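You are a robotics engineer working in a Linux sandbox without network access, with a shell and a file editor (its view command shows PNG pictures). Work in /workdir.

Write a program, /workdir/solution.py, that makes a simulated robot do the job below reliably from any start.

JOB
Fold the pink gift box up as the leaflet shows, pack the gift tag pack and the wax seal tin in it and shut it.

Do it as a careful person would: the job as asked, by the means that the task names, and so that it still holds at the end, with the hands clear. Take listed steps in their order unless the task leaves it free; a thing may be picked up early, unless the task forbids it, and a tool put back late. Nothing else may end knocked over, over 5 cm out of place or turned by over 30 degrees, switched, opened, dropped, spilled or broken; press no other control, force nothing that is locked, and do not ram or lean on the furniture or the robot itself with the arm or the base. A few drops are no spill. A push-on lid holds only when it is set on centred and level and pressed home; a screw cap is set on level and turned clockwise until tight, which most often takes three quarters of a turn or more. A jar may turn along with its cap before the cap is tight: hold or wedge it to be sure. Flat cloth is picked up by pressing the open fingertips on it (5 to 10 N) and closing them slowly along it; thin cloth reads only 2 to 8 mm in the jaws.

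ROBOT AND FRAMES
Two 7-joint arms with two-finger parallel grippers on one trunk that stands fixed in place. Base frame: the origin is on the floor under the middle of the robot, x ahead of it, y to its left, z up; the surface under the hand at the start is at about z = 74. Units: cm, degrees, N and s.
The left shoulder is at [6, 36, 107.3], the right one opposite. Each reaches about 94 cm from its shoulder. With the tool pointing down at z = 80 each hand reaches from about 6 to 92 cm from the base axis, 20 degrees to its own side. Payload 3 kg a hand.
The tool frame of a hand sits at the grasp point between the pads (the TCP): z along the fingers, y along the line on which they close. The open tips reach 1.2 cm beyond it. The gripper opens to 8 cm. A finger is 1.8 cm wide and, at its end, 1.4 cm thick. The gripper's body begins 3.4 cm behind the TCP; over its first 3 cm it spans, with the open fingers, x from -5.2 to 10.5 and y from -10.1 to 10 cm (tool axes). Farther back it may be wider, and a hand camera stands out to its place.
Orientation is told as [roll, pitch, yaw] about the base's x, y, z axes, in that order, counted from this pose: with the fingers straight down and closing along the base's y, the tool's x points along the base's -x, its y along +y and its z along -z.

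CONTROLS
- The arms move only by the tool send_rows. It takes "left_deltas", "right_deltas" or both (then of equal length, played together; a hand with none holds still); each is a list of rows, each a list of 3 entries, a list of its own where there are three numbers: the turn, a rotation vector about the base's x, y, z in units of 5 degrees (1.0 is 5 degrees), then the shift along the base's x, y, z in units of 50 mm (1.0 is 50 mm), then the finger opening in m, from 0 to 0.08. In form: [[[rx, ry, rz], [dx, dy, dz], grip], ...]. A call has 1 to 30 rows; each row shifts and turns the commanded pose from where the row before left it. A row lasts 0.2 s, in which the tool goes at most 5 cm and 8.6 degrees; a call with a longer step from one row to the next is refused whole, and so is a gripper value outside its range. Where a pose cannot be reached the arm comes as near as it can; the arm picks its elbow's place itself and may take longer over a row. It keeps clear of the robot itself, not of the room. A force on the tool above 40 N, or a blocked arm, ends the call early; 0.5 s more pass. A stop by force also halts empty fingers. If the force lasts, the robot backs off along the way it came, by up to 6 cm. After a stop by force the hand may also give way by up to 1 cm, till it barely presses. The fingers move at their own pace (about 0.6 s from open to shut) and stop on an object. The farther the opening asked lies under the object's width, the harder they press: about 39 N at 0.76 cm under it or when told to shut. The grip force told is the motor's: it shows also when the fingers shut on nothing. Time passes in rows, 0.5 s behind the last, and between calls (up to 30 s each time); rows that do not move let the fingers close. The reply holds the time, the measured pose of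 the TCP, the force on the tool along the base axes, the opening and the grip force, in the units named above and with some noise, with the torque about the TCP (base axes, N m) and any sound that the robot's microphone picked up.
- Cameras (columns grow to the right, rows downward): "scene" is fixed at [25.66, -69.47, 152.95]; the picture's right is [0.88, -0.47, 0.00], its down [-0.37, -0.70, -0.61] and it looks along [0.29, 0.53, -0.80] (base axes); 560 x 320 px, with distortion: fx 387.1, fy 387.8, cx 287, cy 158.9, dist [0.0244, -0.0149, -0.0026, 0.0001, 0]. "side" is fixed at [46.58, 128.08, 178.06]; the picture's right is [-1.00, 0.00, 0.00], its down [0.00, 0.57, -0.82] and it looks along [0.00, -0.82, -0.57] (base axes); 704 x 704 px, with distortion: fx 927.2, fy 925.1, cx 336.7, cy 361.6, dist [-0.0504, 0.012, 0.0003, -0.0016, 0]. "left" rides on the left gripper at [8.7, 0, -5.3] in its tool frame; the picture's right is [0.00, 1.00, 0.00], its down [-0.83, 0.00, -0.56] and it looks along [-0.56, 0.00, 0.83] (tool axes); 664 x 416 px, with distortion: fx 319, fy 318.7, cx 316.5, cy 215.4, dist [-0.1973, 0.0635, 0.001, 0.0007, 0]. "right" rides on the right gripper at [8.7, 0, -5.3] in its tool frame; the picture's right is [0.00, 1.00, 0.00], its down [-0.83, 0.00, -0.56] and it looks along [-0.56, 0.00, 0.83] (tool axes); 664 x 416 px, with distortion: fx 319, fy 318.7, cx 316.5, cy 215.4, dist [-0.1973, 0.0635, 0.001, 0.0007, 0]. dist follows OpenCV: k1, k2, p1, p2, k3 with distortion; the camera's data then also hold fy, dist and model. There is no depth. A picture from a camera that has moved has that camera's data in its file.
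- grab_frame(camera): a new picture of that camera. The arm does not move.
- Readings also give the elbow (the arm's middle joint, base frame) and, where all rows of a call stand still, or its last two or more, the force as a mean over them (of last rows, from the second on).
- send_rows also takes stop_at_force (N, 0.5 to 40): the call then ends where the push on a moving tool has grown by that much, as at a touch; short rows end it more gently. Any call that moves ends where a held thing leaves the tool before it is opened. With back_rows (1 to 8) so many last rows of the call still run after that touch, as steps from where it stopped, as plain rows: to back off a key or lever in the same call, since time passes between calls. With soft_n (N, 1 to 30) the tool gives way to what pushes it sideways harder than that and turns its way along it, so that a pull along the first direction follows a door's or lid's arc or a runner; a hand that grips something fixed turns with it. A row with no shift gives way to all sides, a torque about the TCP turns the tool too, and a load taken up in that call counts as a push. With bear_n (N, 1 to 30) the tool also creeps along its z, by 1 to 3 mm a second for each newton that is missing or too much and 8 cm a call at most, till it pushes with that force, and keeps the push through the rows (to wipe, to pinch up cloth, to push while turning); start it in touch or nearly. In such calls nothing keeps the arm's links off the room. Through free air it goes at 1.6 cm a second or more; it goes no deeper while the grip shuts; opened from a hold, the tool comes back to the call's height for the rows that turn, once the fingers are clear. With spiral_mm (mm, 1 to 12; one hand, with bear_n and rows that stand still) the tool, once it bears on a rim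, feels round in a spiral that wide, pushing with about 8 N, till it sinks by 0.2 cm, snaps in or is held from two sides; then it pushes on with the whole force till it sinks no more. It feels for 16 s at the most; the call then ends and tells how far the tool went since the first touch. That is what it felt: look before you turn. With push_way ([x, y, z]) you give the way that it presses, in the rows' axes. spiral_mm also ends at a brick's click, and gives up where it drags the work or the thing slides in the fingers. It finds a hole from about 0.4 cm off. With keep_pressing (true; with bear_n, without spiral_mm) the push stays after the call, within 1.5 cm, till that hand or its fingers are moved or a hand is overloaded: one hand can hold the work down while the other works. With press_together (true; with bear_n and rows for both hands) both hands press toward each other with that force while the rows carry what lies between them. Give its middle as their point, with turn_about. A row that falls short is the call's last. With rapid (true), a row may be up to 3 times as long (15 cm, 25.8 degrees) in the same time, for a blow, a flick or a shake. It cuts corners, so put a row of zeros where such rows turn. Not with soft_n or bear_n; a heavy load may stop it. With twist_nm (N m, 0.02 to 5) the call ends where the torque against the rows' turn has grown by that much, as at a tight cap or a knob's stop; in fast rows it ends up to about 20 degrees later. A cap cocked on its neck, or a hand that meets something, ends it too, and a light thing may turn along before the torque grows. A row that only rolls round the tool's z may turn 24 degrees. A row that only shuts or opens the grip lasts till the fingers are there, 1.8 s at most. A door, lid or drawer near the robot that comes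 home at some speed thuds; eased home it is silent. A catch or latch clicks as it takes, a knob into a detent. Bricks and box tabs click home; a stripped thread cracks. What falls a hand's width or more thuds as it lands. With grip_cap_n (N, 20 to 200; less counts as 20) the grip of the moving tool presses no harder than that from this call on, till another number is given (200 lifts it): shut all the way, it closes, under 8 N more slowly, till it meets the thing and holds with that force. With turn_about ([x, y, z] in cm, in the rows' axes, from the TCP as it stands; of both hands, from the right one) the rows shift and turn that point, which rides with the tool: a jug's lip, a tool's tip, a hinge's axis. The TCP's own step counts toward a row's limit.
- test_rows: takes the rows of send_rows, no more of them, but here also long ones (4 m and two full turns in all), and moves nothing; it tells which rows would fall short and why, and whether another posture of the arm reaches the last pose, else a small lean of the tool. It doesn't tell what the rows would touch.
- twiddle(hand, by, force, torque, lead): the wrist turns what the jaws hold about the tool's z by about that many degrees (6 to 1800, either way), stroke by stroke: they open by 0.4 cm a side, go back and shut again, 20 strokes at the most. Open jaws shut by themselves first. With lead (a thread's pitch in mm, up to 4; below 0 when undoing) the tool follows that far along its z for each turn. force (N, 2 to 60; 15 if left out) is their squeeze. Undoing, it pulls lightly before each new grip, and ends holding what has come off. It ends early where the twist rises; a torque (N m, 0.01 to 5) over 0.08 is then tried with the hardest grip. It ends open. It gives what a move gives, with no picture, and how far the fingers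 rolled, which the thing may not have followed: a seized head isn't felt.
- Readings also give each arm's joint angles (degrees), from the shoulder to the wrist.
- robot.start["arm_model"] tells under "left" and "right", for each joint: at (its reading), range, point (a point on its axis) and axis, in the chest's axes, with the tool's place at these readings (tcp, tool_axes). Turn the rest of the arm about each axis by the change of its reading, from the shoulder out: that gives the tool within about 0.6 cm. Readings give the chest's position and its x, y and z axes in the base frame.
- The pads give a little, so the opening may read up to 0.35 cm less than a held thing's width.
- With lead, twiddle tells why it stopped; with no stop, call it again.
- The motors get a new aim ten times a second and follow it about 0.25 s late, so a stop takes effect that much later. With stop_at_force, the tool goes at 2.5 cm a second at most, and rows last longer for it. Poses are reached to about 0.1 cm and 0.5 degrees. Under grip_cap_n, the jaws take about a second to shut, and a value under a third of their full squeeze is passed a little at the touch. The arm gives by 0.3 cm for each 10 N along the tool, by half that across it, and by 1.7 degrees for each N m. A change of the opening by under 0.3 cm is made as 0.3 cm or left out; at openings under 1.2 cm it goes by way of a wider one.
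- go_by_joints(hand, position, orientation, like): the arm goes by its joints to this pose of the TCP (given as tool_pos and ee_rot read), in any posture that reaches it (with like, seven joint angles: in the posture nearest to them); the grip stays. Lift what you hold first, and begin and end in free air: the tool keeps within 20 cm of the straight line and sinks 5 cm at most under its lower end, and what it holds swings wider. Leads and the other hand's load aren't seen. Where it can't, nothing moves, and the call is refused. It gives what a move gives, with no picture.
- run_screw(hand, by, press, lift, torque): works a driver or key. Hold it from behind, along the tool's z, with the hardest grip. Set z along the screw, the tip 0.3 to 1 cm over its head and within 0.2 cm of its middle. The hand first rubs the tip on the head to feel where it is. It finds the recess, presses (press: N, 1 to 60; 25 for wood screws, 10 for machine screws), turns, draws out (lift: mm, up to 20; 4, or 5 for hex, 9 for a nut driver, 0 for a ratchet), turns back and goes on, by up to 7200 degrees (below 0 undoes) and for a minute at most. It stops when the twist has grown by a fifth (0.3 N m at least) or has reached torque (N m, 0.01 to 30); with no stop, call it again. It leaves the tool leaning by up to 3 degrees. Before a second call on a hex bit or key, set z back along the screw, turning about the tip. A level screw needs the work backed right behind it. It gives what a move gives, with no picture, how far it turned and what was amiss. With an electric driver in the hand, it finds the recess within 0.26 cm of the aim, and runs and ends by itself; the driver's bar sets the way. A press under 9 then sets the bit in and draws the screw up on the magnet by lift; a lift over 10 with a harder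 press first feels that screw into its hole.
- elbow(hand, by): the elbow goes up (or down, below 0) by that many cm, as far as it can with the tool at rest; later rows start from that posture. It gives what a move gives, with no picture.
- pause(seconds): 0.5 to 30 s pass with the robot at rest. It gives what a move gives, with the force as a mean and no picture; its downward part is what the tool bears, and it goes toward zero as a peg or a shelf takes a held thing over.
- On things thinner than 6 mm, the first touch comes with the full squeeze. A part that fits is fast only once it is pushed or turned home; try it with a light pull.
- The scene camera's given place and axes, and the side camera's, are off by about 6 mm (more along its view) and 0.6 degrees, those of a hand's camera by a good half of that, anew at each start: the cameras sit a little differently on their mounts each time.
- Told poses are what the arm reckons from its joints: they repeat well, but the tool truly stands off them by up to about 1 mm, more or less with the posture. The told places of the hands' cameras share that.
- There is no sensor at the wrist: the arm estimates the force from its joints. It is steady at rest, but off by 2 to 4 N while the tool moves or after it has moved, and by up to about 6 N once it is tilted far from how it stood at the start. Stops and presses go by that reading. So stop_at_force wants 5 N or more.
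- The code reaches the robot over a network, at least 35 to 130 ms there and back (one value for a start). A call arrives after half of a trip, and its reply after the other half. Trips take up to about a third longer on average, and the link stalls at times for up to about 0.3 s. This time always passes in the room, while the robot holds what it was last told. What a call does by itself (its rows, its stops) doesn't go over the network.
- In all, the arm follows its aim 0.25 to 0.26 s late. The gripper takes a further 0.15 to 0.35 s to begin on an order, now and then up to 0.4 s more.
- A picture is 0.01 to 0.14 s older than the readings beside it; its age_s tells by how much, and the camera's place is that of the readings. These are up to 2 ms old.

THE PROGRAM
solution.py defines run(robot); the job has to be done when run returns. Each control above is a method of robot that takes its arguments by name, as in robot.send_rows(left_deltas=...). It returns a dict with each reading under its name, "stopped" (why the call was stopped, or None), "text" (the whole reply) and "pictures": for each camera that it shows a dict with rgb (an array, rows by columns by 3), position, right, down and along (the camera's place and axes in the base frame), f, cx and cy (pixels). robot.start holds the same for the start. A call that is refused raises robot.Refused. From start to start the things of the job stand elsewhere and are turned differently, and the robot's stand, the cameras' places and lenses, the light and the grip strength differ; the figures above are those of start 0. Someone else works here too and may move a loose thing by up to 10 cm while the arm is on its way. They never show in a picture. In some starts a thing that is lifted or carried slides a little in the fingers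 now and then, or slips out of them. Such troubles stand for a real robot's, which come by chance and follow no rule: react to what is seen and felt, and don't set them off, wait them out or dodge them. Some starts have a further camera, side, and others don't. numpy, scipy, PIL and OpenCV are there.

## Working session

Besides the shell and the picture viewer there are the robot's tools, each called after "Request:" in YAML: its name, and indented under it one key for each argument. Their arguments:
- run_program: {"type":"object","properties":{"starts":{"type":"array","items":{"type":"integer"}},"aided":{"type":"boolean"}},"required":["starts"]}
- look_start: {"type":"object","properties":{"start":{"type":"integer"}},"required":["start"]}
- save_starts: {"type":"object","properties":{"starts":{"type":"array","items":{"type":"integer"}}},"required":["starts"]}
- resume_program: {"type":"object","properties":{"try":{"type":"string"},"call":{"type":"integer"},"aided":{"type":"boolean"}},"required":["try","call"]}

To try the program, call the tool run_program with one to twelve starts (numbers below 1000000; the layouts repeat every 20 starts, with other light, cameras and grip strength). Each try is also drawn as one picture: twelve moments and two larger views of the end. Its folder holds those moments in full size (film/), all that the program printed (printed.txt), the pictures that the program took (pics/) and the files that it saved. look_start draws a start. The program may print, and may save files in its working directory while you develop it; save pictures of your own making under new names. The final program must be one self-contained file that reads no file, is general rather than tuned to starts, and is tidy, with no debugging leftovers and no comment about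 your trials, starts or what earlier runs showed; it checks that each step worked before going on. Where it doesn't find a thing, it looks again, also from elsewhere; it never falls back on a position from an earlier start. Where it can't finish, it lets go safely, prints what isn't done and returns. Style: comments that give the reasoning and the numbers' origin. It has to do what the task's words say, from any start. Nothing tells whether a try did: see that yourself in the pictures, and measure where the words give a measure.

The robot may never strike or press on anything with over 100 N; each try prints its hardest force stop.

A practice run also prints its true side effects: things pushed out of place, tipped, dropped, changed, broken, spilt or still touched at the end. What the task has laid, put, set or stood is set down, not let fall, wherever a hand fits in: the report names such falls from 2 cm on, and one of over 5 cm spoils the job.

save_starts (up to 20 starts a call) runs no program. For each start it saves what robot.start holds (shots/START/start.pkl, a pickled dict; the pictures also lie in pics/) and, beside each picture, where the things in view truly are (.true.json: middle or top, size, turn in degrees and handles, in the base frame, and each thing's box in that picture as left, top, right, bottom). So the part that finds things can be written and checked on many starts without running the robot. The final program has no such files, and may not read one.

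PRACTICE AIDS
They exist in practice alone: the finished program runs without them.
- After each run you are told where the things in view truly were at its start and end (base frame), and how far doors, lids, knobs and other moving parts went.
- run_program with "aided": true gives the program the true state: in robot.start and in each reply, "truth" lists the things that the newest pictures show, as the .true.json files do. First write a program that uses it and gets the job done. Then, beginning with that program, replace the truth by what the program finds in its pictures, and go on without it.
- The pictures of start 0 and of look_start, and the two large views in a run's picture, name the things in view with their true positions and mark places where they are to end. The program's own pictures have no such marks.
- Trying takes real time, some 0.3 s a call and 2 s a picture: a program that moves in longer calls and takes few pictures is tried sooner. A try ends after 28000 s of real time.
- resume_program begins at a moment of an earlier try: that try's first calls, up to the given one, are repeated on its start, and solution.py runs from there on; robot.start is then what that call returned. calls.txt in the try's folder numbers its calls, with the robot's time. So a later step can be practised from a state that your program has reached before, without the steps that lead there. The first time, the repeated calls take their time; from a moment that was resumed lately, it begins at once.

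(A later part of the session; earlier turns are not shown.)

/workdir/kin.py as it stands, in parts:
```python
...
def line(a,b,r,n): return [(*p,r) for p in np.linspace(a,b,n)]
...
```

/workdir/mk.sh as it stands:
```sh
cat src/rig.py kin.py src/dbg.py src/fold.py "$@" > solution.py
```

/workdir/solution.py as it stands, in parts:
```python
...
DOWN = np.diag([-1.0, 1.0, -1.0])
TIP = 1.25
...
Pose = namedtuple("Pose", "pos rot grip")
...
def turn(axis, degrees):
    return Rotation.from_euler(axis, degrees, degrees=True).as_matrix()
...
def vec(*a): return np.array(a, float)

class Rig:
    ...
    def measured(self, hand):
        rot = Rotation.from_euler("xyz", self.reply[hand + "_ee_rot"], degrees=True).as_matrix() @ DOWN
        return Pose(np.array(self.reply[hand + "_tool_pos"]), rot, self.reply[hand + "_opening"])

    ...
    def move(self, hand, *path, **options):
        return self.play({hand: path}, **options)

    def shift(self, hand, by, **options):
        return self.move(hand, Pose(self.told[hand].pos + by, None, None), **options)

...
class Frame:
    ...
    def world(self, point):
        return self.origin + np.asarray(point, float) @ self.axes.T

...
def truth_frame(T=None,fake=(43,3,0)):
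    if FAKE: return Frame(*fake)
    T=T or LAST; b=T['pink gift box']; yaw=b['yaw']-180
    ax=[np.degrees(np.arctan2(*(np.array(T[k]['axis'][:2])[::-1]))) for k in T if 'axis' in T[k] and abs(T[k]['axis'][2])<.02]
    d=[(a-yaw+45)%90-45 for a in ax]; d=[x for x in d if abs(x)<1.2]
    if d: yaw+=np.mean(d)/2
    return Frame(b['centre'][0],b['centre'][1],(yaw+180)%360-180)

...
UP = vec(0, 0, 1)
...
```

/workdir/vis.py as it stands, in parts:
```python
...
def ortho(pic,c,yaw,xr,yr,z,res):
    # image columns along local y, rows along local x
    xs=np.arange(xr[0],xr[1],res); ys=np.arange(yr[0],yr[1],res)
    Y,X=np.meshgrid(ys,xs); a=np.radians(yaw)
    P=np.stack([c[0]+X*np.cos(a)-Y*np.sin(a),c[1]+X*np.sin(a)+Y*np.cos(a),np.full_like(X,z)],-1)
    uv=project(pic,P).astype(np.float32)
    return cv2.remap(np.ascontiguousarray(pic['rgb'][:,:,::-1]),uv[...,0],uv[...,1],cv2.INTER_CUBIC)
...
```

View /workdir/start0/pics/000_scene.png

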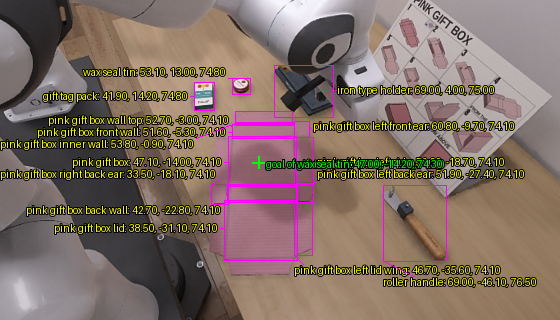

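View /workdir/start0/pics/000_side.png

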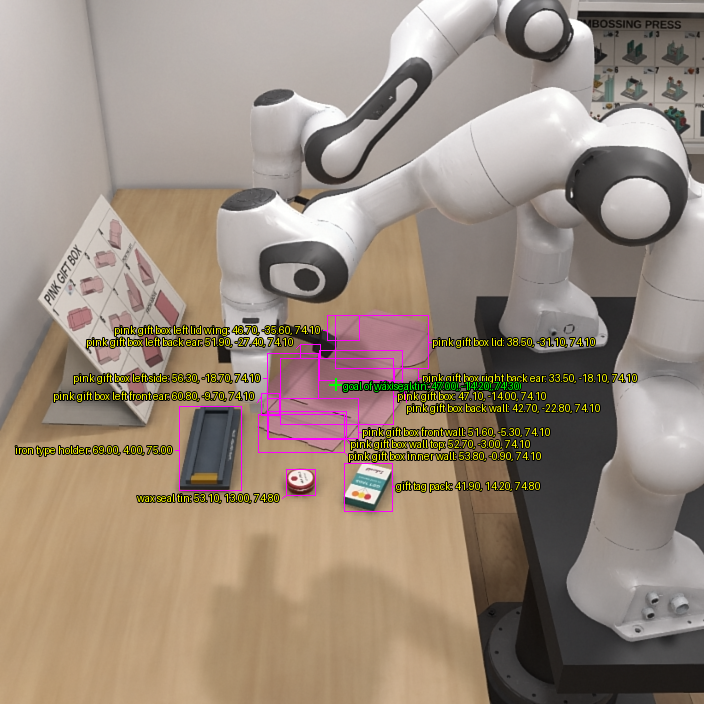

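```bash
cd /workdir; tail -45 runs/018_start4/solution.py; cat runs/018_start4/calls.txt | head -20; python - <<'E'
import json,pickle,glob,os
for s in range(20):
    T={}
    for f in glob.glob(f'shots/{s}/pics/*.true.json'):
        for t in json.load(open(f))['things']: T[t['name']]=t
    st=pickle.load(open(f'shots/{s}/start.pkl','rb'))
    g=lambda n:(f"{T[n]['centre'][0]:.0f},{T[n]['centre'][1]:.0f},{T[n].get('yaw',0):.0f}" if n in T else '-')
    b=T['pink gift box']
    print(s,'box',f"{b['centre'][0]:.1f},{b['centre'][1]:.1f},{(b['yaw'])%360-180:.0f}",'pack',g('gift tag pack'),'tin',g('wax seal tin'),'holder',g('iron type holder'),'roller',g('roller handle'),list(st['pictures']),st['left_tool_pos'],st['right_tool_pos'], [n for n in T if not n.startswith('pink') and n not in('gift tag pack','wax seal tin','iron type holder','roller handle')])
E
```

```text
    rig.move(hand, flap.face(120, 3.4), flap.face(90, 3.4), flap.at(2.0, 3.3), flap.at(2.0, 6))

def fold_ear(rig, box, hand, s, e, side_u):
    rot = TO_FRONT if e > 0 else TO_BACK
    def at(a, h=2.3, gap=0.0, r=3.4):
        stand = 0.15 + gap + 0.675 * abs(cos(a)) + 0.9 * abs(sin(a))
        u = side_u - r * sin(a) + stand * cos(a) + 0.675 + 2.25
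        v = 7.33 + r * cos(a) + stand * sin(a)
        return box.pose((s * u, e * v, h), rot, 4.5)
    arc = [at(a) for a in range(0, 151, 15)]
    pinch = box.pose((s * 8.25, e * 4.6, 2.3), rot, 0.7)
    rig.move(hand, at(0, 6.5, 1.5), at(0, 2.3, 1.5), *arc, pinch._replace(grip=None))
    rig.grip(hand, 0.7)
    rig.wait(2)
    st(rig, f'ear{s}{e}', hand, hand)
    rig.grip(hand, 4.5)
    rig.move(hand, at(150), at(120), at(90), at(75), at(75, 6.5))
def park(rig, name, width, to):
    t=TR[name]; p=vec(*t['centre'][:2],75.5); yaw=(t['yaw']+90+135)%180-135 if 'pack' in name else -45
    R=turn('z',yaw)@DOWN
    rig.move('left',Pose(p+8*UP,R,7.5),Pose(p+1.2*UP,R,None),Pose(p,R,None))
    rig.grip('left',0,grip_cap_n=25)
    q=vec(*to,75.5); R2=turn('z',-45)@DOWN if 'tin' in name else DOWN
    rig.move('left',Pose(p+6*UP,R,None),Pose(q+6*UP,R2,None),Pose(q+1.2*UP,None,None),Pose(q+.05*UP,None,None))
    rig.grip('left',7.5); rig.shift('left',8*UP)
def run(robot):
    rig=Rig(Log(robot)); st(rig,'s0')
    rig.play({'left':[Pose(vec(48,20,90),turn('z',-45)@DOWN,None)],'right':[Pose(vec(48,-20,90),TO_BACK,0)]})
    rig.reply=rig.robot.elbow(hand='right',by=-5); rig.reply=rig.robot.elbow(hand='left',by=-5)
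    park(rig,'gift tag pack',5.2,(44,40)); park(rig,'wax seal tin',4.8,(55,38))
    b=truth_frame(fake=(47.8,-7.8,0)); box=Frame(43,3,0)
    rig.play({'left':[b.pose((2,10,10),TO_FRONT,7)],'right':[b.pose((-14,-8,8),TO_BACK)]})
    fold_side(rig,b,-1)
    rig.play({'left':[b.pose((2,5,6),TO_FRONT),b.pose((2,25,10),TO_FRONT)],'right':[b.pose((-8.7,-5,6),TO_BACK,3.5)]})
    rig.move('right',b.pose((-8.7,-5,2.2),TO_BACK)); rig.grip('right',0,grip_cap_n=40)
    rig.move('right',box.pose((-8.15,-5,2.2),TO_BACK),step=2); rig.grip('right',3.5)
    rig.move('right',box.pose((-8.15,-5,6.5),TO_BACK),box.pose((14,-8,6.5),TO_BACK,0))
    st(rig,'s2'); box=truth_frame()
    fold_side(rig,box,1)
    rig.play({'left':[box.pose((0,4,6.5),TO_FRONT),box.pose((12,11,6.5),TO_FRONT,4.5)],'right':[box.pose((10,-9,6.5),TO_BACK),box.pose((0,-5,6.5),TO_BACK,7)]})
    st(rig,'s3'); box=truth_frame()
    hold(rig,box,'right',0,-4.5,turn('x',7)@TO_BACK)
    fold_ear(rig,box,'left',1,1,8.85)
    fold_ear(rig,box,'left',-1,1,8.85)
    st(rig,'s4')
1 0.2 s grab_frame
2 3.1 s send_rows
3 6.2 s elbow
4 9.2 s elbow
5 12.2 s send_rows
6 14.0 s send_rows
7 18.2 s send_rows
8 19.4 s send_rows
9 20.4 s send_rows
10 22.8 s send_rows
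11 24.6 s send_rows
12 27.0 s send_rows
13 28.2 s send_rows
14 29.2 s send_rows
15 32.2 s send_rows
16 34.5 s send_rows
17 36.1 s send_rows
18 37.5 s send_rows
19 39.3 s send_rows
20 40.1 s send_rows
0 box 47.1,-14.0,-27 pack 42,14,-21 tin 53,13,-76 holder 69,4,-90 roller 69,-46,-90 ['scene', 'right', 'left', 'side'] [58.01, 23.1, 102.21] [57.96, -26.48, 98.73] []
1 box 45.2,-22.3,-34 pack 35,12,152 tin 52,9,-114 holder 64,4,-90 roller - ['scene', 'right', 'left', 'side'] [51.21, 10.42, 105.56] [43.21, -31.15, 104.74] []
2 box 43.5,-8.1,-22 pack 36,18,-108 tin 49,17,-91 holder 64,9,-90 roller 64,-41,-90 ['scene', 'right', 'left', 'side'] [52.6, 25.4, 97.62] [61.61, -17.0, 106.79] ['gift box leaflet']
3 box 45.1,-11.9,-2 pack 39,17,87 tin 49,18,-77 holder - roller 64,-41,-90 ['scene', 'right', 'left', 'side'] [51.28, 30.09, 103.29] [60.95, -19.67, 98.54] ['gift box leaflet']
4 box 47.8,-7.8,0 pack 37,15,-24 tin 52,15,-75 holder - roller - ['scene', 'right', 'left', 'side'] [59.09, 32.75, 105.26] [49.0, -21.06, 97.65] []
5 box 42.5,-16.7,21 pack 36,14,104 tin 50,14,-73 holder 64,9,-90 roller - ['scene', 'right', 'left', 'side'] [48.99, 19.5, 102.08] [46.13, -24.26, 103.49] []
6 box 51.6,-13.3,-25 pack 42,16,-102 tin 59,20,-105 holder - roller - ['scene', 'right', 'left', 'side'] [55.58, 24.57, 99.86] [56.51, -15.96, 101.24] []
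7 box 42.8,-18.6,-22 pack 37,14,80 tin 51,11,-96 holder 64,4,-90 roller 64,-46,-90 ['scene', 'right', 'left', 'side'] [52.96, 8.67, 101.13] [57.15, -32.09, 104.85] ['gift box leaflet']
8 box 44.4,-26.2,68 pack 39,4,169 tin 52,4,-116 holder 64,-6,-90 roller 64,-56,-90 ['scene', 'right', 'left', 'side'] [69.18, 1.57, 99.19] [54.53, -38.05, 101.46] ['gift box leaflet']
9 box 47.7,-13.7,4 pack 35,16,158 tin 52,14,-109 holder - roller - ['scene', 'right', 'left', 'side'] [51.55, 23.11, 107.3] [53.91, -16.59, 104.51] ['gift box leaflet']
10 box 47.9,-16.4,-174 pack 36,18,-59 tin 51,20,-77 holder 64,9,-90 roller - ['scene', 'right', 'left', 'side'] [64.77, 18.91, 104.46] [50.34, -20.54, 108.28] []
11 box 53.0,-15.1,-32 pack 38,14,-33 tin 51,15,-55 holder 69,9,-90 roller - ['scene', 'right', 'left', 'side'] [52.24, 24.76, 99.22] [55.78, -22.91, 107.25] []
12 box 42.8,-27.9,-16 pack 34,8,85 tin 47,4,-109 holder 64,-1,-90 roller - ['scene', 'right', 'left', 'side'] [67.16, 16.56, 99.87] [46.5, -37.65, 98.27] []
13 box 47.7,-18.1,6 pack 31,4,-142 tin 49,5,-87 holder 64,-1,-90 roller - ['scene', 'right', 'left', 'side'] [58.86, 12.94, 103.26] [41.15, -33.13, 98.85] []
14 box 54.8,-16.3,-40 pack 50,13,-166 tin 61,11,-124 holder 74,4,-90 roller - ['scene', 'right', 'left', 'side'] [61.69, 25.7, 100.63] [55.64, -21.93, 104.58] []
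15 box 44.3,-5.8,-32 pack 36,24,-7 tin 47,20,-79 holder 64,14,-90 roller - ['scene', 'right', 'left', 'side'] [49.95, 31.76, 98.81] [50.0, -12.63, 102.71] []
16 box 48.4,-22.3,2 pack 40,14,163 tin 52,14,-76 holder 64,4,-90 roller 64,-46,-90 ['scene', 'right', 'left', 'side'] [55.36, 11.55, 107.85] [49.92, -39.19, 99.75] []
17 box 41.5,-11.6,31 pack 36,17,-69 tin 46,17,-92 holder - roller 64,-41,-90 ['scene', 'right', 'left', 'side'] [49.37, 21.09, 108.09] [50.79, -22.18, 98.08] []
18 box 46.0,-18.3,-21 pack 41,10,73 tin 52,4,-61 holder 69,-1,-90 roller 69,-51,-90 ['scene', 'right', 'left', 'side'] [63.36, 23.03, 100.89] [55.14, -38.07, 104.33] []
19 box 47.0,-23.3,-7 pack 40,6,-151 tin 52,10,-113 holder 69,-1,-90 roller - ['scene', 'right', 'left', 'side'] [53.46, 10.47, 99.09] [53.29, -33.08, 106.91] []
```

```bash
cd /workdir; for r in 033 036 040 041 045 048 050 052; do echo "### $r"; sed -n '/^def go/,$p' runs/${r}_start4/solution.py; done | cut -c1-220; ls shots/4 shots/4/pics
```

```text
### 033
def go(rig):
    st(rig,'s3'); box=truth_frame()
    fold_ear(rig,box,'left',-1,1,8.3)
    release(rig,'right')
    st(rig,'s4'); box=truth_frame()
    rig.move('left',box.pose((1,20,8),DOWN,4.2))
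    hold(rig,box,'right',-3.6,-4.7,turn('x',7)@TO_BACK,opening=3.6)
    roll_front(rig,box,'left')
    st(rig,'f5')
### 036
def go(rig):
    st(rig,'s4'); box=truth_frame()
    rig.move('left',box.pose((1,20,8),DOWN,0))
    hold(rig,box,'right',0,-4.7,turn('x',7)@TO_BACK)
    lift_front(rig,box,'left')
    rig.move('right',box.pose((0,-4.5,6),None or turn('x',7)@TO_BACK),box.pose((0,-22,8),turn('x',15)@TO_BACK,3.6))
    crease_inner(rig,box,'left')
### 040
def go(rig):
    rig.tolerant=True
    st(rig,'s4'); box=truth_frame()
    rig.told['left']=rig.told['left']._replace(grip=.5)
    rig.told['right']=rig.told['right']._replace(grip=3.6)
    rig.grip('left',1.6)
    rig.move('left',box.pose((0.2,7.35,1.2),turn('y',17)@DOWN))
    rig.grip('left',.95); rig.wait(.5)
    st(rig,'b','side','left')
    for h in (0.9,0.6,0.3,0.0,-.2):
        rig.move('left',box.pose((0.2,7.35,h),turn('y',17)@DOWN))
        print(box.local(rig.measured('left').pos),rig.reply['left_opening'],rig.reply['left_grasp_force'],rig.reply['left_moment'])
        st(rig,f'h{h}','side','left')
        if rig.force('left')[2]>32 or rig.reply['stopped']: break
    rig.grip('left',3)
    rig.shift('left',5*UP)
    st(rig,'f5')
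### 041
def go(rig):
    st(rig,'s5'); box=truth_frame()
    rig.move('right',box.pose((-3.6,-5,1.5),turn('x',7)@TO_BACK,3.6),box.pose((-3.6,-9,4),turn('x',7)@TO_BACK,3.6),box.pose((-3.6,-11,7),turn('x',7)@TO_BACK,3.6),box.pose((-8,-12,7),TO_BACK,4.5))
    hold_top(rig,box,'left')
    for s in (-1,1):
        fold_ear(rig,box,'right',s,-1,8.2)
    st(rig,'s6'); box=truth_frame()
    rig.move('right',box.pose((3,-27,7),turn('x',7)@TO_BACK,7))
    for s in (1,-1):
        rig.move('left',box.pose((0,7.35,7),TO_FRONT) if s>0 else box.pose((8,-15,7),TO_FRONT),box.pose((9.5*s,-15,7),TO_FRONT,0))
        hold(rig,box,'right',-2*s,-27.2,turn('x',7)@TO_BACK)
        fold_over(rig,'left',Flap(box,(7.75*s,-17.3),(s,0),3.55,TO_FRONT),172,f'w{s}')
        rig.shift('right',5*UP)
### 045
def go(rig):
    st(rig,'s7'); box=truth_frame(fake=(44,19,0)); rig.told['right']=rig.told['right']._replace(grip=0)
    s=-1
    fold_over(rig,'right',Flap(box,(7.75*s,-24.2),(s,0),3.55,TO_BACK),170,f'w{s}')
    rig.move('right',box.pose((-9.5,-27,6.5),TO_BACK),box.pose((4,-28,6.5),TO_BACK,0))
    fold_over(rig,'right',Flap(box,(4,-26.25),(0,-1),3.6,TO_BACK),130,'fl')
### 048
def go(rig):
    st(rig,'s7'); box=truth_frame(fake=(44,19,0)); rig.told['right']=rig.told['right']._replace(grip=0)
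    rig.move('right',box.pose((4.7,-33,6.5),TO_BACK),box.pose((4.7,-33,6.5),DOWN))
    fold_over(rig,'right',Flap(box,(4.7,-26.25),(0,-1),3.6,DOWN),125,'fl',15)
### 050
def go(rig):
    st(rig,'s7'); box=truth_frame(fake=(44,19,0)); rig.told['right']=rig.told['right']._replace(grip=0)
    let_go(rig,'left',6.5)
    rig.move('left',box.pose((-3.5,7,9),turn('x',-7)@TO_FRONT,0))
    hold_rim(rig,box,'left')
    lift_lid(rig,box,'right')
    rig.move('right',box.pose((3,-22,22),DOWN,0),box.pose((3,-30,18),lean(20,TO_BACK)),box.pose((3,-27,9),lean(38,TO_BACK)))
    for bw,lid,r in [(28,4,10.3),(40,6,10.3),(50,8,10.4),(60,10,10.5),(70,12,10.6),(80,15,10.8),(90,20,11),(90,30,11.2),(90,40,11.4),(90,50,11.5),(90,58,11.6),(90,64,11.7)]:
        rig.move('right',push_lid(box,bw,lid,r))
        if bw>=60: st(rig,f'l{bw+lid}','side','right')
### 052
def go(rig):
    st(rig,'s7'); box=Frame(44.05,18.65,.5)
    for h in HANDS: rig.told[h]=rig.told[h]._replace(grip=0)
    rig.shift('left',vec(0,.6,1.2)); rig.shift('left',vec(0,1.5,0)); rig.resync('left')
    rig.move('left',tucker(box,9,5.8,30))
    rig.move('right',push_lid(box,90,69,11.7,35))
    st(rig,'a','side','right')
    for v,h in [(8.2,5.6),(7.5,5.4),(6.8,5.3),(6.2,5.3),(5.9,5.3)]:
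        rig.move('left',tucker(box,v,h))
        st(rig,f'r{v}','side','left')
    for lid in (72,75,78):
        rig.move('right',push_lid(box,90,lid,11.7,30))
        st(rig,f'l{lid}','side','right')
        if rig.force('right')[2]>14: return
    rig.move('left',tucker(box,9,5.6),tucker(box,14,10))
    st(rig,'m','side','right')
    for lid in (82,86,89,91):
        rig.move('right',push_lid(box,90,lid,11.7,10))
        st(rig,f'l{lid}','side','right')
    rig.wait(3)
    rig.shift('right',5*UP); st(rig,'e1'); rig.wait(8); st(rig,'e2')
shots/4:
pics
start.pkl

shots/4/pics:
000_left.json
000_left.png
000_left.true.json
000_right.json
000_right.png
000_right.true.json
000_scene.json
000_scene.png
000_scene.true.json
000_side.json
000_side.png
000_side.true.json
```

```bash
cd /workdir; for r in 043 044; do echo "### $r"; sed -n '/^def go/,$p' runs/${r}_start4/solution.py; done | cut -c1-220
cat > src/e3.py <<'E'
def go(rig):
    st(rig,'s0'); b=truth_frame()
    rig.move('left',Pose(vec(45,35,95),None,None))
    R=turn('z',90)@DOWN
    p=b.world((0,-3,0))
    rig.move('right',*[Pose(p+(h+TIP)*UP,R,8) for h in (6,2.2,1.2,.8)])
    rig.move('right',*[Pose(None,None,None)]*5,bear_n=14,keep_pressing=True,push_way=[0,0,-1])
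    st(rig,'a','side','right')
    def drag(d,a,n):
        t=rig.told['right']
        rig.move('right',*[Pose(t.pos+k/n*vec(*d,0),turn('z',a*k/n)@t.rot,None) for k in range(1,n+1)],bear_n=14,keep_pressing=True,push_way=[0,0,-1])
        print(d,a,rig.measured('right').pos,rig.reply['right_ee_rot'],rig.reply['right_moment']); st(rig,'b','side','right')
    drag((-4,-3),0,6)
    drag((0,0),15,6)
    drag((0,-6),-25,8)
    drag((3,5),30,8)
    drag((0,0),-20,4)
    rig.shift('right',5*UP); st(rig,'c')
E
sh mk.sh src/e3.py
python - <<'E'
import cv2,numpy as np
ims=[cv2.resize(cv2.imread(f'/workdir/shots/{s}/pics/000_right.png'),None,fx=.45,fy=.45,interpolation=cv2.INTER_AREA) for s in range(20)]
cv2.imwrite('/workdir/tmp/o.png',np.vstack([np.hstack(ims[k:k+4]) for k in range(0,20,4)]))
E
```

```text
### 043
def go(rig):
    st(rig,'s6'); box=truth_frame(fake=(43.1,3.1,-3))
    let_go(rig,'left',3)
    rig.move('right',box.pose((9,-14,7),TO_BACK,0))
    pinch_side(rig,box,'left',1,3,TO_FRONT,0)
    box=Frame(44,19,0)
    rig.move('left',box.pose((8.15,3,2.2),TO_FRONT),step=2); release(rig,'left')
    st(rig,'s7'); box=truth_frame(fake=(44,19,0))
    rig.move('right',box.pose((9.5,-27,6.5),TO_BACK))
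    rig.move('left',box.pose((0,-16,7),turn('x',-7)@TO_FRONT,3))
    hold(rig,box,'left',0,-16,turn('x',-7)@TO_FRONT,opening=3)
    for s in (1,-1):
        rig.move('right',box.pose((9.5,-27,6.5),TO_BACK),box.pose((9.5*s,-27,6.5),TO_BACK,0))
        fold_over(rig,'right',Flap(box,(7.75*s,-24.2),(s,0),3.55,TO_BACK),170,f'w{s}')
    rig.move('right',box.pose((-9.5,-27,6.5),TO_BACK),box.pose((4,-28,6.5),TO_BACK,0))
    fold_over(rig,'right',Flap(box,(4,-26.25),(0,-1),3.6,TO_BACK),130,'fl')
### 044
def go(rig):
    rig.tolerant=True
    print(rig.reply['text'])
    rig.told['right']=rig.told['right']._replace(grip=0)
    rig.shift('right',vec(1.5,0,0),stop_at_force=7,step=.1)
    print(rig.reply['text'])
    st(rig,'a','right','right')
```

Request:
run_program:
  starts: [4]
  aided: true

```text
start 4: the program ran to its end; ended at 15 s after 13 calls; force stops 1, the hardest at 40 N; side effects: gift box is still touched; picture: runs/053_start4/film.png
truly, at the start (base frame, cm): pink gift box middle [47.8, -7.8, 74.1], turned -180.0 degrees; gift tag pack middle [37.2, 15.1, 74.8], turned -24.0 degrees; pink gift box inside top [47.8, -8.0, 74.3], turned -180.0 degrees; wax seal tin middle [51.5, 15.2, 74.8], turned -75.0 degrees; pink gift box back wall middle [47.8, -17.6, 74.1], turned to -0.0 degrees (shut 90.0, open 0.0); pink gift box lid middle [47.9, -26.9, 74.1], turned to 0.0 degrees (shut 90.0, open 0.0); pink gift box left back ear middle [58.1, -17.5, 74.1], turned to 0.0 degrees (shut 90.0, open 0.0); pink gift box left lid wing middle [57.2, -27.1, 74.1], turned to 0.0 degrees (shut 90.0, open 0.0); pink gift box right back ear middle [37.5, -17.6, 74.1], turned to 0.0 degrees (shut 90.0, open 0.0); pink gift box right lid wing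 middle [38.6, -27.3, 74.1], turned to 0.0 degrees (shut 90.0, open 0.0); pink gift box lid flap middle [48.0, -35.8, 74.1], turned to 0.0 degrees (shut 90.0, open 0.0); pink gift box left side middle [58.1, -7.7, 74.1], turned to 0.0 degrees (shut 90.0, open 0.0); pink gift box right side middle [37.4, -7.9, 74.1], turned to 0.0 degrees (shut 90.0, open 0.0); pink gift box front wall middle [47.7, 2.0, 74.1], turned to -0.0 degrees (shut 90.0, open 0.0); pink gift box left front ear middle [58.0, 2.3, 74.1], turned to -0.0 degrees (shut 90.0, open 0.0); pink gift box wall top middle [47.7, 4.5, 74.1], turned to -0.0 degrees (shut 90.0, open 0.0)
truly, at the end (base frame, cm): pink gift box middle [45.6, -13.7, 74.1], turned 178.0 degrees; gift tag pack middle [37.2, 15.1, 74.8], turned -24.0 degrees; pink gift box inside top [45.6, -13.9, 74.3], turned 178.0 degrees; wax seal tin middle [51.5, 15.2, 74.8], turned -75.0 degrees; pink gift box back wall middle [45.2, -23.6, 74.2], turned to 0.1 degrees (shut 90.0, open 0.0); pink gift box right side middle [35.3, -13.4, 74.2], turned to 0.4 degrees (shut 90.0, open 0.0); pink gift box right back ear middle [35.0, -23.1, 74.2], turned to 0.3 degrees (shut 90.0, open 0.0); pink gift box left side middle [55.9, -14.1, 74.2], turned to 0.3 degrees (shut 90.0, open 0.0); pink gift box left back ear middle [55.5, -23.9, 74.2], turned to 0.3 degrees (shut 90.0, open 0.0); pink gift box front wall middle [45.9, -3.9, 74.2], turned to 0.2 degrees (shut 90.0, open 0.0); pink gift box lid middle [44.9, -32.9, 74.2], turned to -0.1 degrees (shut 90.0, open 0.0); pink gift box wall top middle [46.0, -1.4, 74.2], turned to -0.0 degrees (shut 90.0, open 0.0); pink gift box right front ear middle [35.6, -3.4, 74.2], turned to 0.0 degrees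 (shut 90.0, open 0.0); pink gift box right lid wing middle [35.6, -32.8, 74.2], turned to 0.0 degrees (shut 90.0, open 0.0); pink gift box left front ear middle [56.2, -4.1, 74.2], turned to -0.0 degrees (shut 90.0, open 0.0); pink gift box left lid wing middle [54.2, -33.5, 74.2], turned to 0.0 degrees (shut 90.0, open 0.0)
truly, parts that move: pink gift box back wall turns from 90 (shut) to 0 (open) degrees: -0 at the start, -0 to 0.1 on the way, 0.1 at the end; pink gift box lid turns from 90 (shut) to 0 (open) degrees: 0 at the start, -0.1 to 0 on the way, -0.1 at the end; pink gift box left back ear turns from 90 (shut) to 0 (open) degrees: 0 at the start, 0 to 0.3 on the way, 0.3 at the end; pink gift box left lid wing turns from 90 (shut) to 0 (open) degrees: 0 at the start, 0 to 0 on the way, 0 at the end; pink gift box right back ear turns from 90 (shut) to 0 (open) degrees: 0 at the start, 0 to 0.3 on the way, 0.3 at the end; pink gift box right lid wing turns from 90 (shut) to 0 (open) degrees: 0 at the start, 0 to 0 on the way, 0 at the end; pink gift box lid flap turns from 90 (shut) to 0 (open) degrees: 0 at the start, 0 to 0 on the way, 0 at the end; pink gift box left side turns from 90 (shut) to 0 (open) degrees: 0 at the start, 0 to 0.3 on the way, 0.3 at the end
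[1|0.0] s0   [47.8, -7.8, 74.1] -180.0 
[5|6.6] a [-3.6 -1.5 13.9]  [47.8, -7.8, 74.1] -180.0 
(-4, -3) 0 [ 44.13 -13.63  75.48] [0.0, -0.5, 89.7] [0.13, 0.52, -0.12]
[7|8.6] b [ 7.5  2.7 13.4]  [44.7, -10.2, 74.1] -179.0 
(0, 0) 15 [ 43.85 -13.73  75.46] [0.0, -0.1, 104.2] [0.11, 0.25, -0.44]
[9|10.5] b [-0.9  1.1 13.5]  [44.5, -10.4, 74.1] -177.0 
(0, -6) -25 [ 43.95 -19.56  75.48] [0.0, -0.5, 80.4] [-0.22, 0.24, 0.07]
[11|13.2] b [ 0.7  7.  14.4]  [45.1, -15.2, 74.1] 174.0 
STOP 12 stopped in row 5 (right hand): the force on the tool passed its limit at 40 N (the readings are from after the
force
[13|14.9] end   [45.6, -13.7, 74.1] 178.0
```

View /workdir/tmp/o.png

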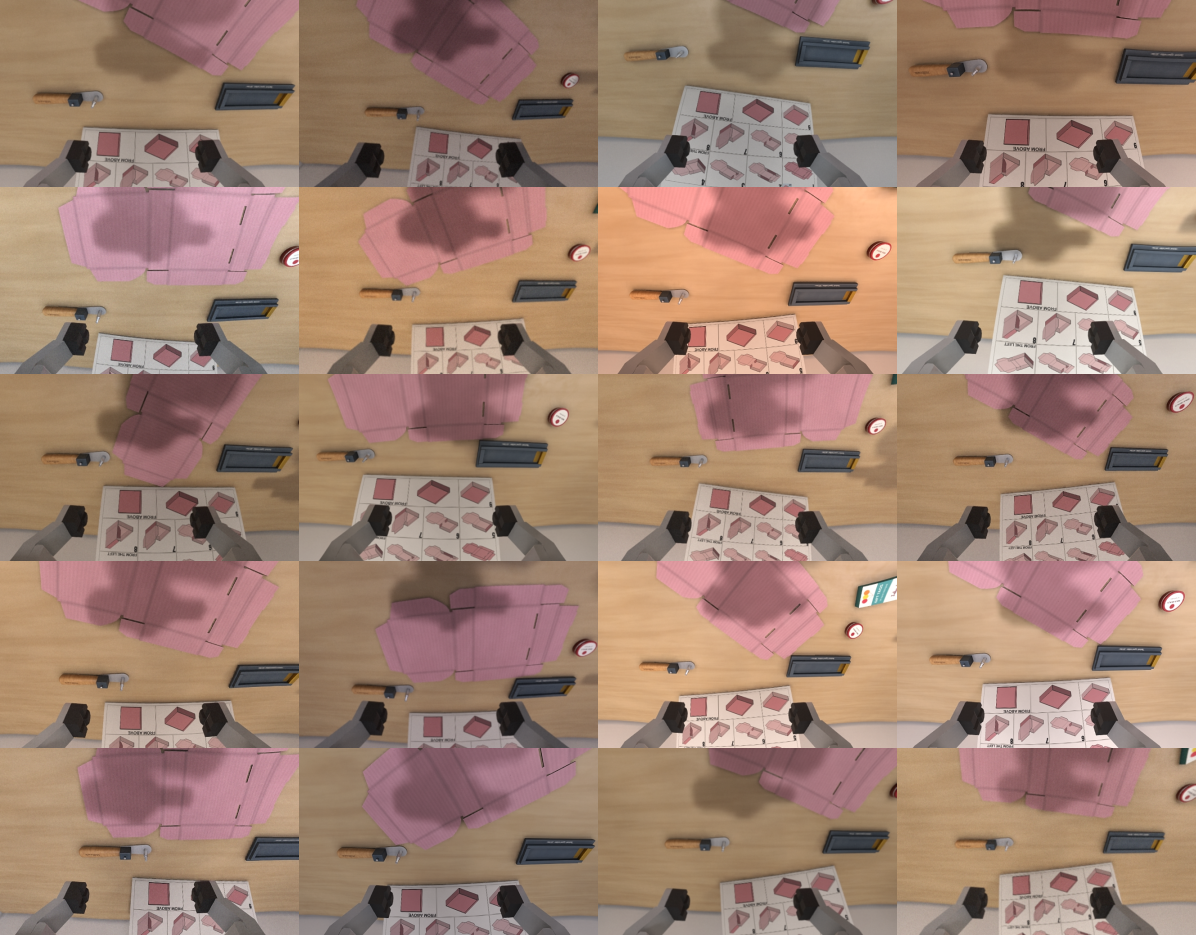

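```bash
cd /workdir; python - <<'E'
import pickle,cv2,numpy as np,vis
rows=[]
for z in (74,71):
    ims=[]
    for s in (0,4,10,8,14,17):
        st=pickle.load(open(f'shots/{s}/start.pkl','rb')); p=st['pictures']['side']
        im=vis.ortho(p,(0,0),0,(0,40),(-70,70),z,.35)
        for x in range(0,41,10): cv2.line(im,(0,int(x/.35)),(20,int(x/.35)),(0,0,255),1)
        for y in (-36,36): cv2.circle(im,(int((y+70)/.35),int(6/.35)),3,(0,0,255),-1)
        ims.append(im)
    rows.append(np.vstack(ims))
cv2.imwrite('tmp/o.png',np.hstack(rows))
for s in (0,4,10,8,14,17): print(pickle.load(open(f'shots/{s}/start.pkl','rb'))['pictures']['side']['position'])
E
```

```text
[ 46.58 128.08 178.06]
[ 97.72 -30.02 159.14]
[ 10.56  63.6  136.76]
[ 19.25   3.96 174.01]
[ 16.63  26.45 164.23]
[ 19.88  51.56 148.69]
```

View /workdir/tmp/o.png

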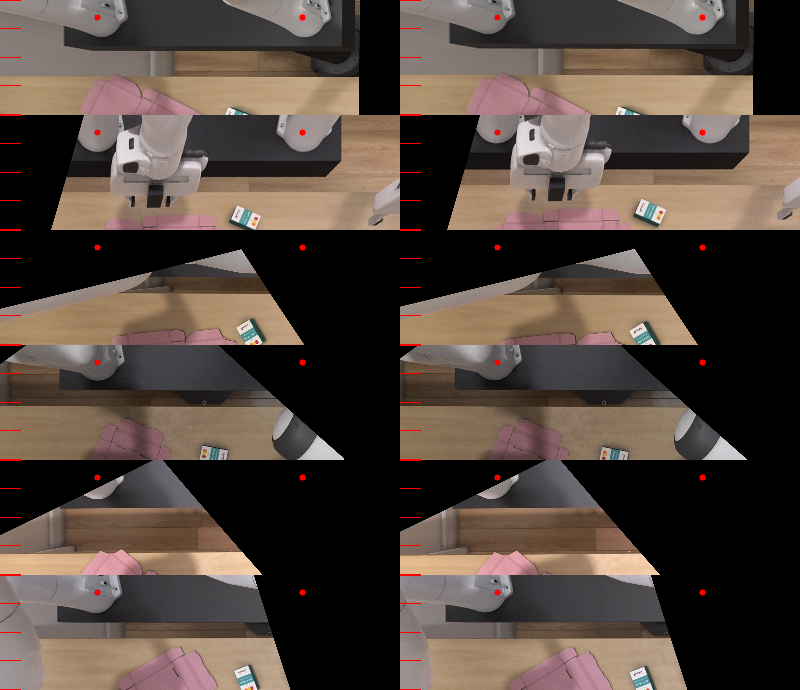

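```bash
cd /workdir; for r in 036 037 040 041 050; do echo "### $r"; cut -c1-150 runs/${r}_start4/printed.txt | sed 's/Ls=8[0-9] Rs=8[0-9]//; s/, 74.1\]/]/' | head -34; done; sed -n '/^def go/,$p' runs/037_start4/solution.py; diff <(sed -n '/^def roll_front/,/^def fold_over/p' runs/037_start4/solution.py) <(sed -n '/^def roll_front/,/^def fold_over/p' src/fold.py) | head
```

```text
### 036
[1|126.2] s4   Lfe=89 Rfe=88 Lbe=-18 Rbe=-26 [43.0, 3.0, 74.2] 179.0 
hold [-2.  -5.9 26.3]
  touch 0.56 [ 0.2  0.3 -0.9]
  touch 0.01 [ 0.1  1.  -1.2]
edge off 0.14 low -0.02 h 0.02
[13|147.0] l1 [1.7 6.7 1.9]  Lfe=89 Rfe=88 FW=24 WT=16 IW=13 Lbe=-18 Rbe=-26 [43.1, 3.0] 179.0 
[16|150.5] l2 [ 0.4  6.2 -2.2]  Lfe=97 Rfe=96 FW=91 WT=18 IW=12 Lbe=-18 Rbe=-26 [43.1, 3.0] 179.0 
[18|151.9] l3 [ 0.4  0.2 -0.9]  Lfe=89 Rfe=88 FW=47 WT=6 Lbe=-18 Rbe=-26 [43.1, 3.0] 179.0 
[22|156.4] c0 [-0.2 -0.2  0.3]  Lfe=89 Rfe=88 FW=49 WT=8 IW=4 [43.1, 2.8, 74.2] 179.0 
[24|157.7] c0.25 [-1.4  0.2  6.1]  Lfe=89 Rfe=88 FW=38 WT=18 IW=20 [43.1, 2.8, 74.2] 179.0 
[26|158.8] c0.5 [ 0.9 -0.8  3.2]  Lfe=89 Rfe=88 FW=25 WT=19 IW=46 [43.2, 2.8, 74.2] 179.0 
[28|160.0] c0.75 [ 0.8 -0.1  2.5]  Lfe=89 Rfe=88 FW=14 WT=18 IW=73 [43.3, 2.9, 74.2] 179.0 
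[30|161.2] c1 [ 0.5 -1.2  0.5]  Lfe=89 Rfe=88 FW=3 WT=16 IW=100 [43.3, 2.9, 74.2] 180.0 
[35|167.8] c2 [ 0.9 -0.7 -2.3]  Lfe=89 Rfe=88 FW=18 WT=7 IW=55 [43.1, 2.8, 74.2] 179.0 
### 037
[1|167.8] s4   Lfe=89 Rfe=88 FW=18 WT=7 IW=55 [43.1, 2.8, 74.2] 179.0 
hold [-1.8 -5.2 25.6]
[6|173.8] f20 [0.1 0.2 0.1]  Lfe=89 Rfe=88 FW=19 WT=7 IW=55 Lbe=-18 Rbe=-26 [43.1, 2.8] 179.0 
[8|174.7] f21 [ 0.8  1.6 -0.1]  Lfe=89 Rfe=88 FW=28 WT=9 IW=71 Lbe=-18 Rbe=-26 [43.1, 2.8] 179.0 
[10|175.6] f22 [1.1 1.9 1.3]  Lfe=89 Rfe=88 FW=44 WT=10 IW=74 Lbe=-18 Rbe=-26 [43.1, 2.8] 179.0 
[12|176.6] f23 [1.5 1.2 0.1]  Lfe=89 Rfe=88 FW=61 WT=10 IW=72 Lbe=-18 Rbe=-26 [43.1, 2.8] 179.0 
[14|177.5] f24 [-0.4  2.  -0.1]  Lfe=89 Rfe=88 FW=74 WT=10 IW=72 Lbe=-18 Rbe=-26 [43.1, 2.8] 179.0 
[16|178.4] f25 [1.9 2.  2.1]  Lfe=89 Rfe=89 FW=85 WT=11 IW=73 Lbe=-18 Rbe=-26 [43.1, 2.9] 179.0 
[18|179.3] f26 [0.2 2.2 2. ]  Lfe=90 Rfe=90 FW=90 WT=13 IW=83 Lbe=-18 Rbe=-26 [43.1, 2.9] 179.0 
[20|180.5] f30 [0.1 1.6 2.5]  Lfe=90 Rfe=90 FW=90 WT=14 IW=94 Lbe=-18 Rbe=-26 [43.1, 2.9] 179.0 
[22|181.6] f31 [0.3 1.  2.8]  Lfe=90 Rfe=90 FW=90 WT=16 IW=104 Lbe=-18 Rbe=-26 [43.1, 2.9] 179.0 
[24|183.3] f32 [ 0.5 -3.2  1.8]  Lfe=89 Rfe=89 FW=87 WT=16 IW=118 Lbe=-18 Rbe=-26 [43.1, 2.9] 179.0 
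[26|184.4] f33 [0.6 0.6 6.4]  Lfe=90 Rfe=90 FW=90 WT=20 IW=129 Lbe=-18 Rbe=-26 [43.1, 2.9] 179.0 
[28|186.2] f34 [ 0.8 -2.3  5.1]  Lfe=90 Rfe=90 FW=91 WT=38 IW=126 Lbe=-18 Rbe=-26 [43.2, 2.9] 179.0 
[30|187.9] f35 [ 2.7 -5.4  0.6]  Lfe=90 Rfe=90 FW=91 WT=52 IW=123 Lbe=-18 Rbe=-26 [43.1, 2.9] 179.0 
[32|189.7] f36 [-0.9 -1.1 13.6]  Lfe=90 Rfe=90 FW=91 WT=58 IW=121 Lbe=-18 Rbe=-26 [43.1, 2.9] 179.0 
0.9
[34|191.9] f4 [ 1.  -1.8  0.2]  Lfe=89 Rfe=89 FW=89 WT=45 IW=112 Lbe=-18 Rbe=-26 [43.1, 2.9] 179.0 
[36|193.0] f5   Lfe=88 Rfe=88 FW=52 WT=29 IW=72 Lbe=-18 Rbe=-26 [43.1, 2.9] 179.0 
### 040
[1|189.7] s4   Rfe=90 FW=91 WT=58 IW=121 Lbe=-18 Rbe=-26 [43.1, 2.9] 179.0 
[6|194.9] b [ 2.6 -5.3  2.5]  Rfe=90 FW=91 WT=58 IW=120 Lbe=-18 Rbe=-26 [43.1, 2.9] 179.0 
[0.6  7.36 2.03] 0.98 4.2 [0.24, -0.01, -0.07]
[8|195.8] h0.9 [ 0.8 -3.4  9.1]  Rfe=90 FW=91 WT=58 IW=120 Lbe=-18 Rbe=-26 [43.1, 2.9] 179.0 
[0.65 7.36 2.  ] 0.98 4.2 [0.23, -0.35, -0.03]
[10|196.8] h0.6 [-2.  -1.2 18.5]  Rfe=90 FW=90 WT=60 IW=118 Lbe=-18 Rbe=-26 [43.1, 2.9] 179.0 
[0.65 7.36 1.86] 1.04 5.9 [0.16, -0.76, 0.01]
[12|197.9] h0.3 [-3.7 -0.6 25.4]  Rfe=90 FW=90 WT=70 IW=108 Lbe=-18 Rbe=-26 [43.1, 2.9] 179.0 
   SOUND 13 ['heard: click, click']
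[0.69 7.35 1.76] 1.06 6.5 [0.21, -0.55, -0.13]
[14|198.9] h0.0 [-2.5 -0.9 28.8]  Rfe=90 FW=89 WT=81 IW=98 Lbe=-18 Rbe=-26 [43.1, 2.9] 179.0 
[0.7  7.34 1.74] 1.06 6.4 [0.16, -0.62, -0.19]
[16|199.8] h-0.2 [-3.5  3.  36.5]  Rfe=90 FW=89 WT=82 IW=97 Lbe=-18 Rbe=-26 [43.1, 2.9] 179.0 
[19|203.1] f5   Rfe=90 FW=89 WT=80 IW=99 Lbe=-18 Rbe=-26 [43.2, 2.9] 179.0 
### 041
[1|203.1] s5   Rfe=90 FW=89 WT=80 IW=99 Lbe=-18 Rbe=-26 [43.2, 2.9] 179.0 
  SHORT 2 right 1.0 []
hold [ 0.3  2.6 20.1]
  SHORT 7 right 1.0 []
[9|219.0] ear-1-1 [-3.  -2.3  1.4] Ls=89 Rs=90 Lfe=91 Rfe=91 FW=91 WT=80 IW=99 Lbe=-18 Rbe=150 [43.1, 3.1] 177.0 
[16|231.0] ear1-1 [ 0.8 -1.6  1.4] Ls=89 Rs=90 Lfe=91 FW=91 WT=80 IW=99 Lbe=159 Rbe=85 [43.1, 3.1] 177.0 
[19|233.9] s6  Ls=89 Rs=90 Lfe=91 FW=91 WT=80 IW=99 Lbe=90 Rbe=85 [43.1, 3.1] 177.0 
hold [ 1.2 -3.3 27.5]
  touch -0.01 [0.2 0.2 0.8]
edge off 0.88 low -0.04 h -0.04
[29|249.0] w1a [ 1.1  0.  -2. ] Ls=89 Rs=90 Lfe=90 WT=80 IW=99 Lbe=90 Rbe=85 [43.2, 3.0, 74.2] 177.0 
[32|257.0] w1b [ 0.2 -1.5  0.2] Ls=89 Rs=90 Lfe=90 WT=80 IW=99 Lbe=90 Rbe=85 [43.2, 3.0, 74.2] 177.0 
[34|258.7] w1c [ 1.  -1.3 -0.5] Ls=89 Rs=90 Lfe=90 WT=80 IW=99 Lbe=90 Rbe=85 [43.2, 3.0, 74.2] 177.0 
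hold [-3.2 -1.3 26.7]
  touch 1.06 [0.4 0.1 0. ]
  touch 0.02 [ 0.8 -0.1  0.7]
edge off -0.21 low -0.01 h 0.02
[45|276.8] w-1a [-9.8  1.  -3. ] Ls=89 Rs=90 FW=89 WT=80 IW=99 Lbe=90 Rbe=85 BW=-2 LID=-3 Rw=12 FL=8 [43.7, 2.9, 77.1] 176.0 4
[48|284.8] w-1b [-0.7 -1.5 -0.2] Ls=89 Rs=90 FW=89 WT=80 IW=99 Lbe=90 Rbe=85 [43.7, 3.1, 74.2] 176.0 
[50|286.6] w-1c [ 0.7 -1.9 -1.6] Ls=89 Rs=90 FW=89 WT=80 IW=99 Lbe=90 Rbe=85 [43.7, 3.1, 74.2] 176.0 
### 050
[1|321.5] s7  Ls=89 Rs=90 FW=89 WT=80 IW=99 Lbe=90 Rbe=85 Lw=94 Rw=94 FL=69 [44.0, 18.8, 74.2] -180.0 
  SHORT 2 left 1.1 []
hold [-1.8  1.6 16.3] [-3.48  7.82  4.45]
[10|337.2] lift [ 0.2 -1.1 -3.8] Ls=89 Rs=90 FW=90 WT=80 IW=99 Lbe=90 Rbe=89 BW=84 LID=13 Lw=94 Rw=94 FL=45 [44.1, 18.7] -179.0 
[14|341.2] lift2 [-2.6  0.6 -1.3] Ls=89 Rs=90 FW=90 WT=79 IW=100 Lbe=90 Rbe=85 BW=38 LID=2 Lw=94 Rw=94 FL=69 [44.0, 18.7] -179.0 
[20|349.0] l70 [-2.2 -2.2 -3.3] Ls=89 Rs=90 FW=91 WT=79 IW=100 Lbe=90 Rbe=88 BW=63 LID=6 Lw=94 Rw=94 FL=69 [44.0, 18.7, 74.2] -179.0 
[22|350.0] l82 [-1.5 -2.1 -0.8] Ls=89 Rs=90 FW=91 WT=79 IW=100 Lbe=90 Rbe=88 BW=73 LID=7 Lw=94 Rw=94 FL=69 [44.0, 18.7, 74.2] -179.0 
[24|351.1] l95 [-0.7 -3.1 -1.9] Ls=89 Rs=90 FW=91 WT=79 IW=100 Lbe=90 Rbe=89 BW=84 LID=9 Lw=94 Rw=94 FL=69 [44.0, 18.7] -179.0 
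[26|352.3] l110 [-0.4 -2.8  0.5] Ls=89 Rs=90 FW=91 WT=79 IW=100 Lbe=90 Rbe=90 BW=91 LID=19 Lw=94 Rw=94 FL=69 [44.0, 18.7, 74.2] -179.0 1
[28|353.4] l120 [ 0.7 -3.   0. ] Ls=89 Rs=90 FW=91 WT=79 IW=100 Lbe=90 Rbe=90 BW=91 LID=28 Lw=94 Rw=94 FL=69 [44.1, 18.7, 74.2] -179.0 1
[30|354.3] l130 [ 0.1 -4.9  1. ] Ls=89 Rs=90 FW=91 WT=79 IW=100 Lbe=90 Rbe=90 BW=91 LID=39 Lw=94 Rw=94 FL=69 [44.1, 18.7, 74.3] -179.0 1
[32|355.4] l140 [-2.6 -5.   1.1] Ls=89 Rs=90 FW=91 WT=79 IW=100 Lbe=90 Rbe=90 BW=91 LID=49 Lw=94 Rw=94 FL=69 [44.1, 18.6, 74.3] -179.0 1
[34|356.6] l148 [ 0.4 -4.4  0.9] Ls=89 Rs=90 FW=90 WT=79 IW=100 Lbe=90 Rbe=90 BW=91 LID=58 Lw=94 Rw=94 FL=69 [44.1, 18.6, 74.2] -179.0 
[36|357.6] l154 [-0.4 -4.1  0.4] Ls=89 Rs=90 FW=90 WT=79 IW=100 Lbe=90 Rbe=90 BW=91 LID=64 Lw=94 Rw=94 FL=69 [44.1, 18.6, 74.2] -179.0 
def go(rig):
    st(rig,'s4'); box=truth_frame()
    hold(rig,box,'right',-3.6,-4.7,turn('x',7)@TO_BACK,opening=3.6)
    roll_front(rig,box,'left')
    st(rig,'f5')
15,19c15,17
< def go(rig):
<     st(rig,'s4'); box=truth_frame()
<     hold(rig,box,'right',-3.6,-4.7,turn('x',7)@TO_BACK,opening=3.6)
<     roll_front(rig,box,'left')
<     st(rig,'f5')
---
> 
> 
> def fold_over(rig, hand, flap, last, name, lean=0):
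```

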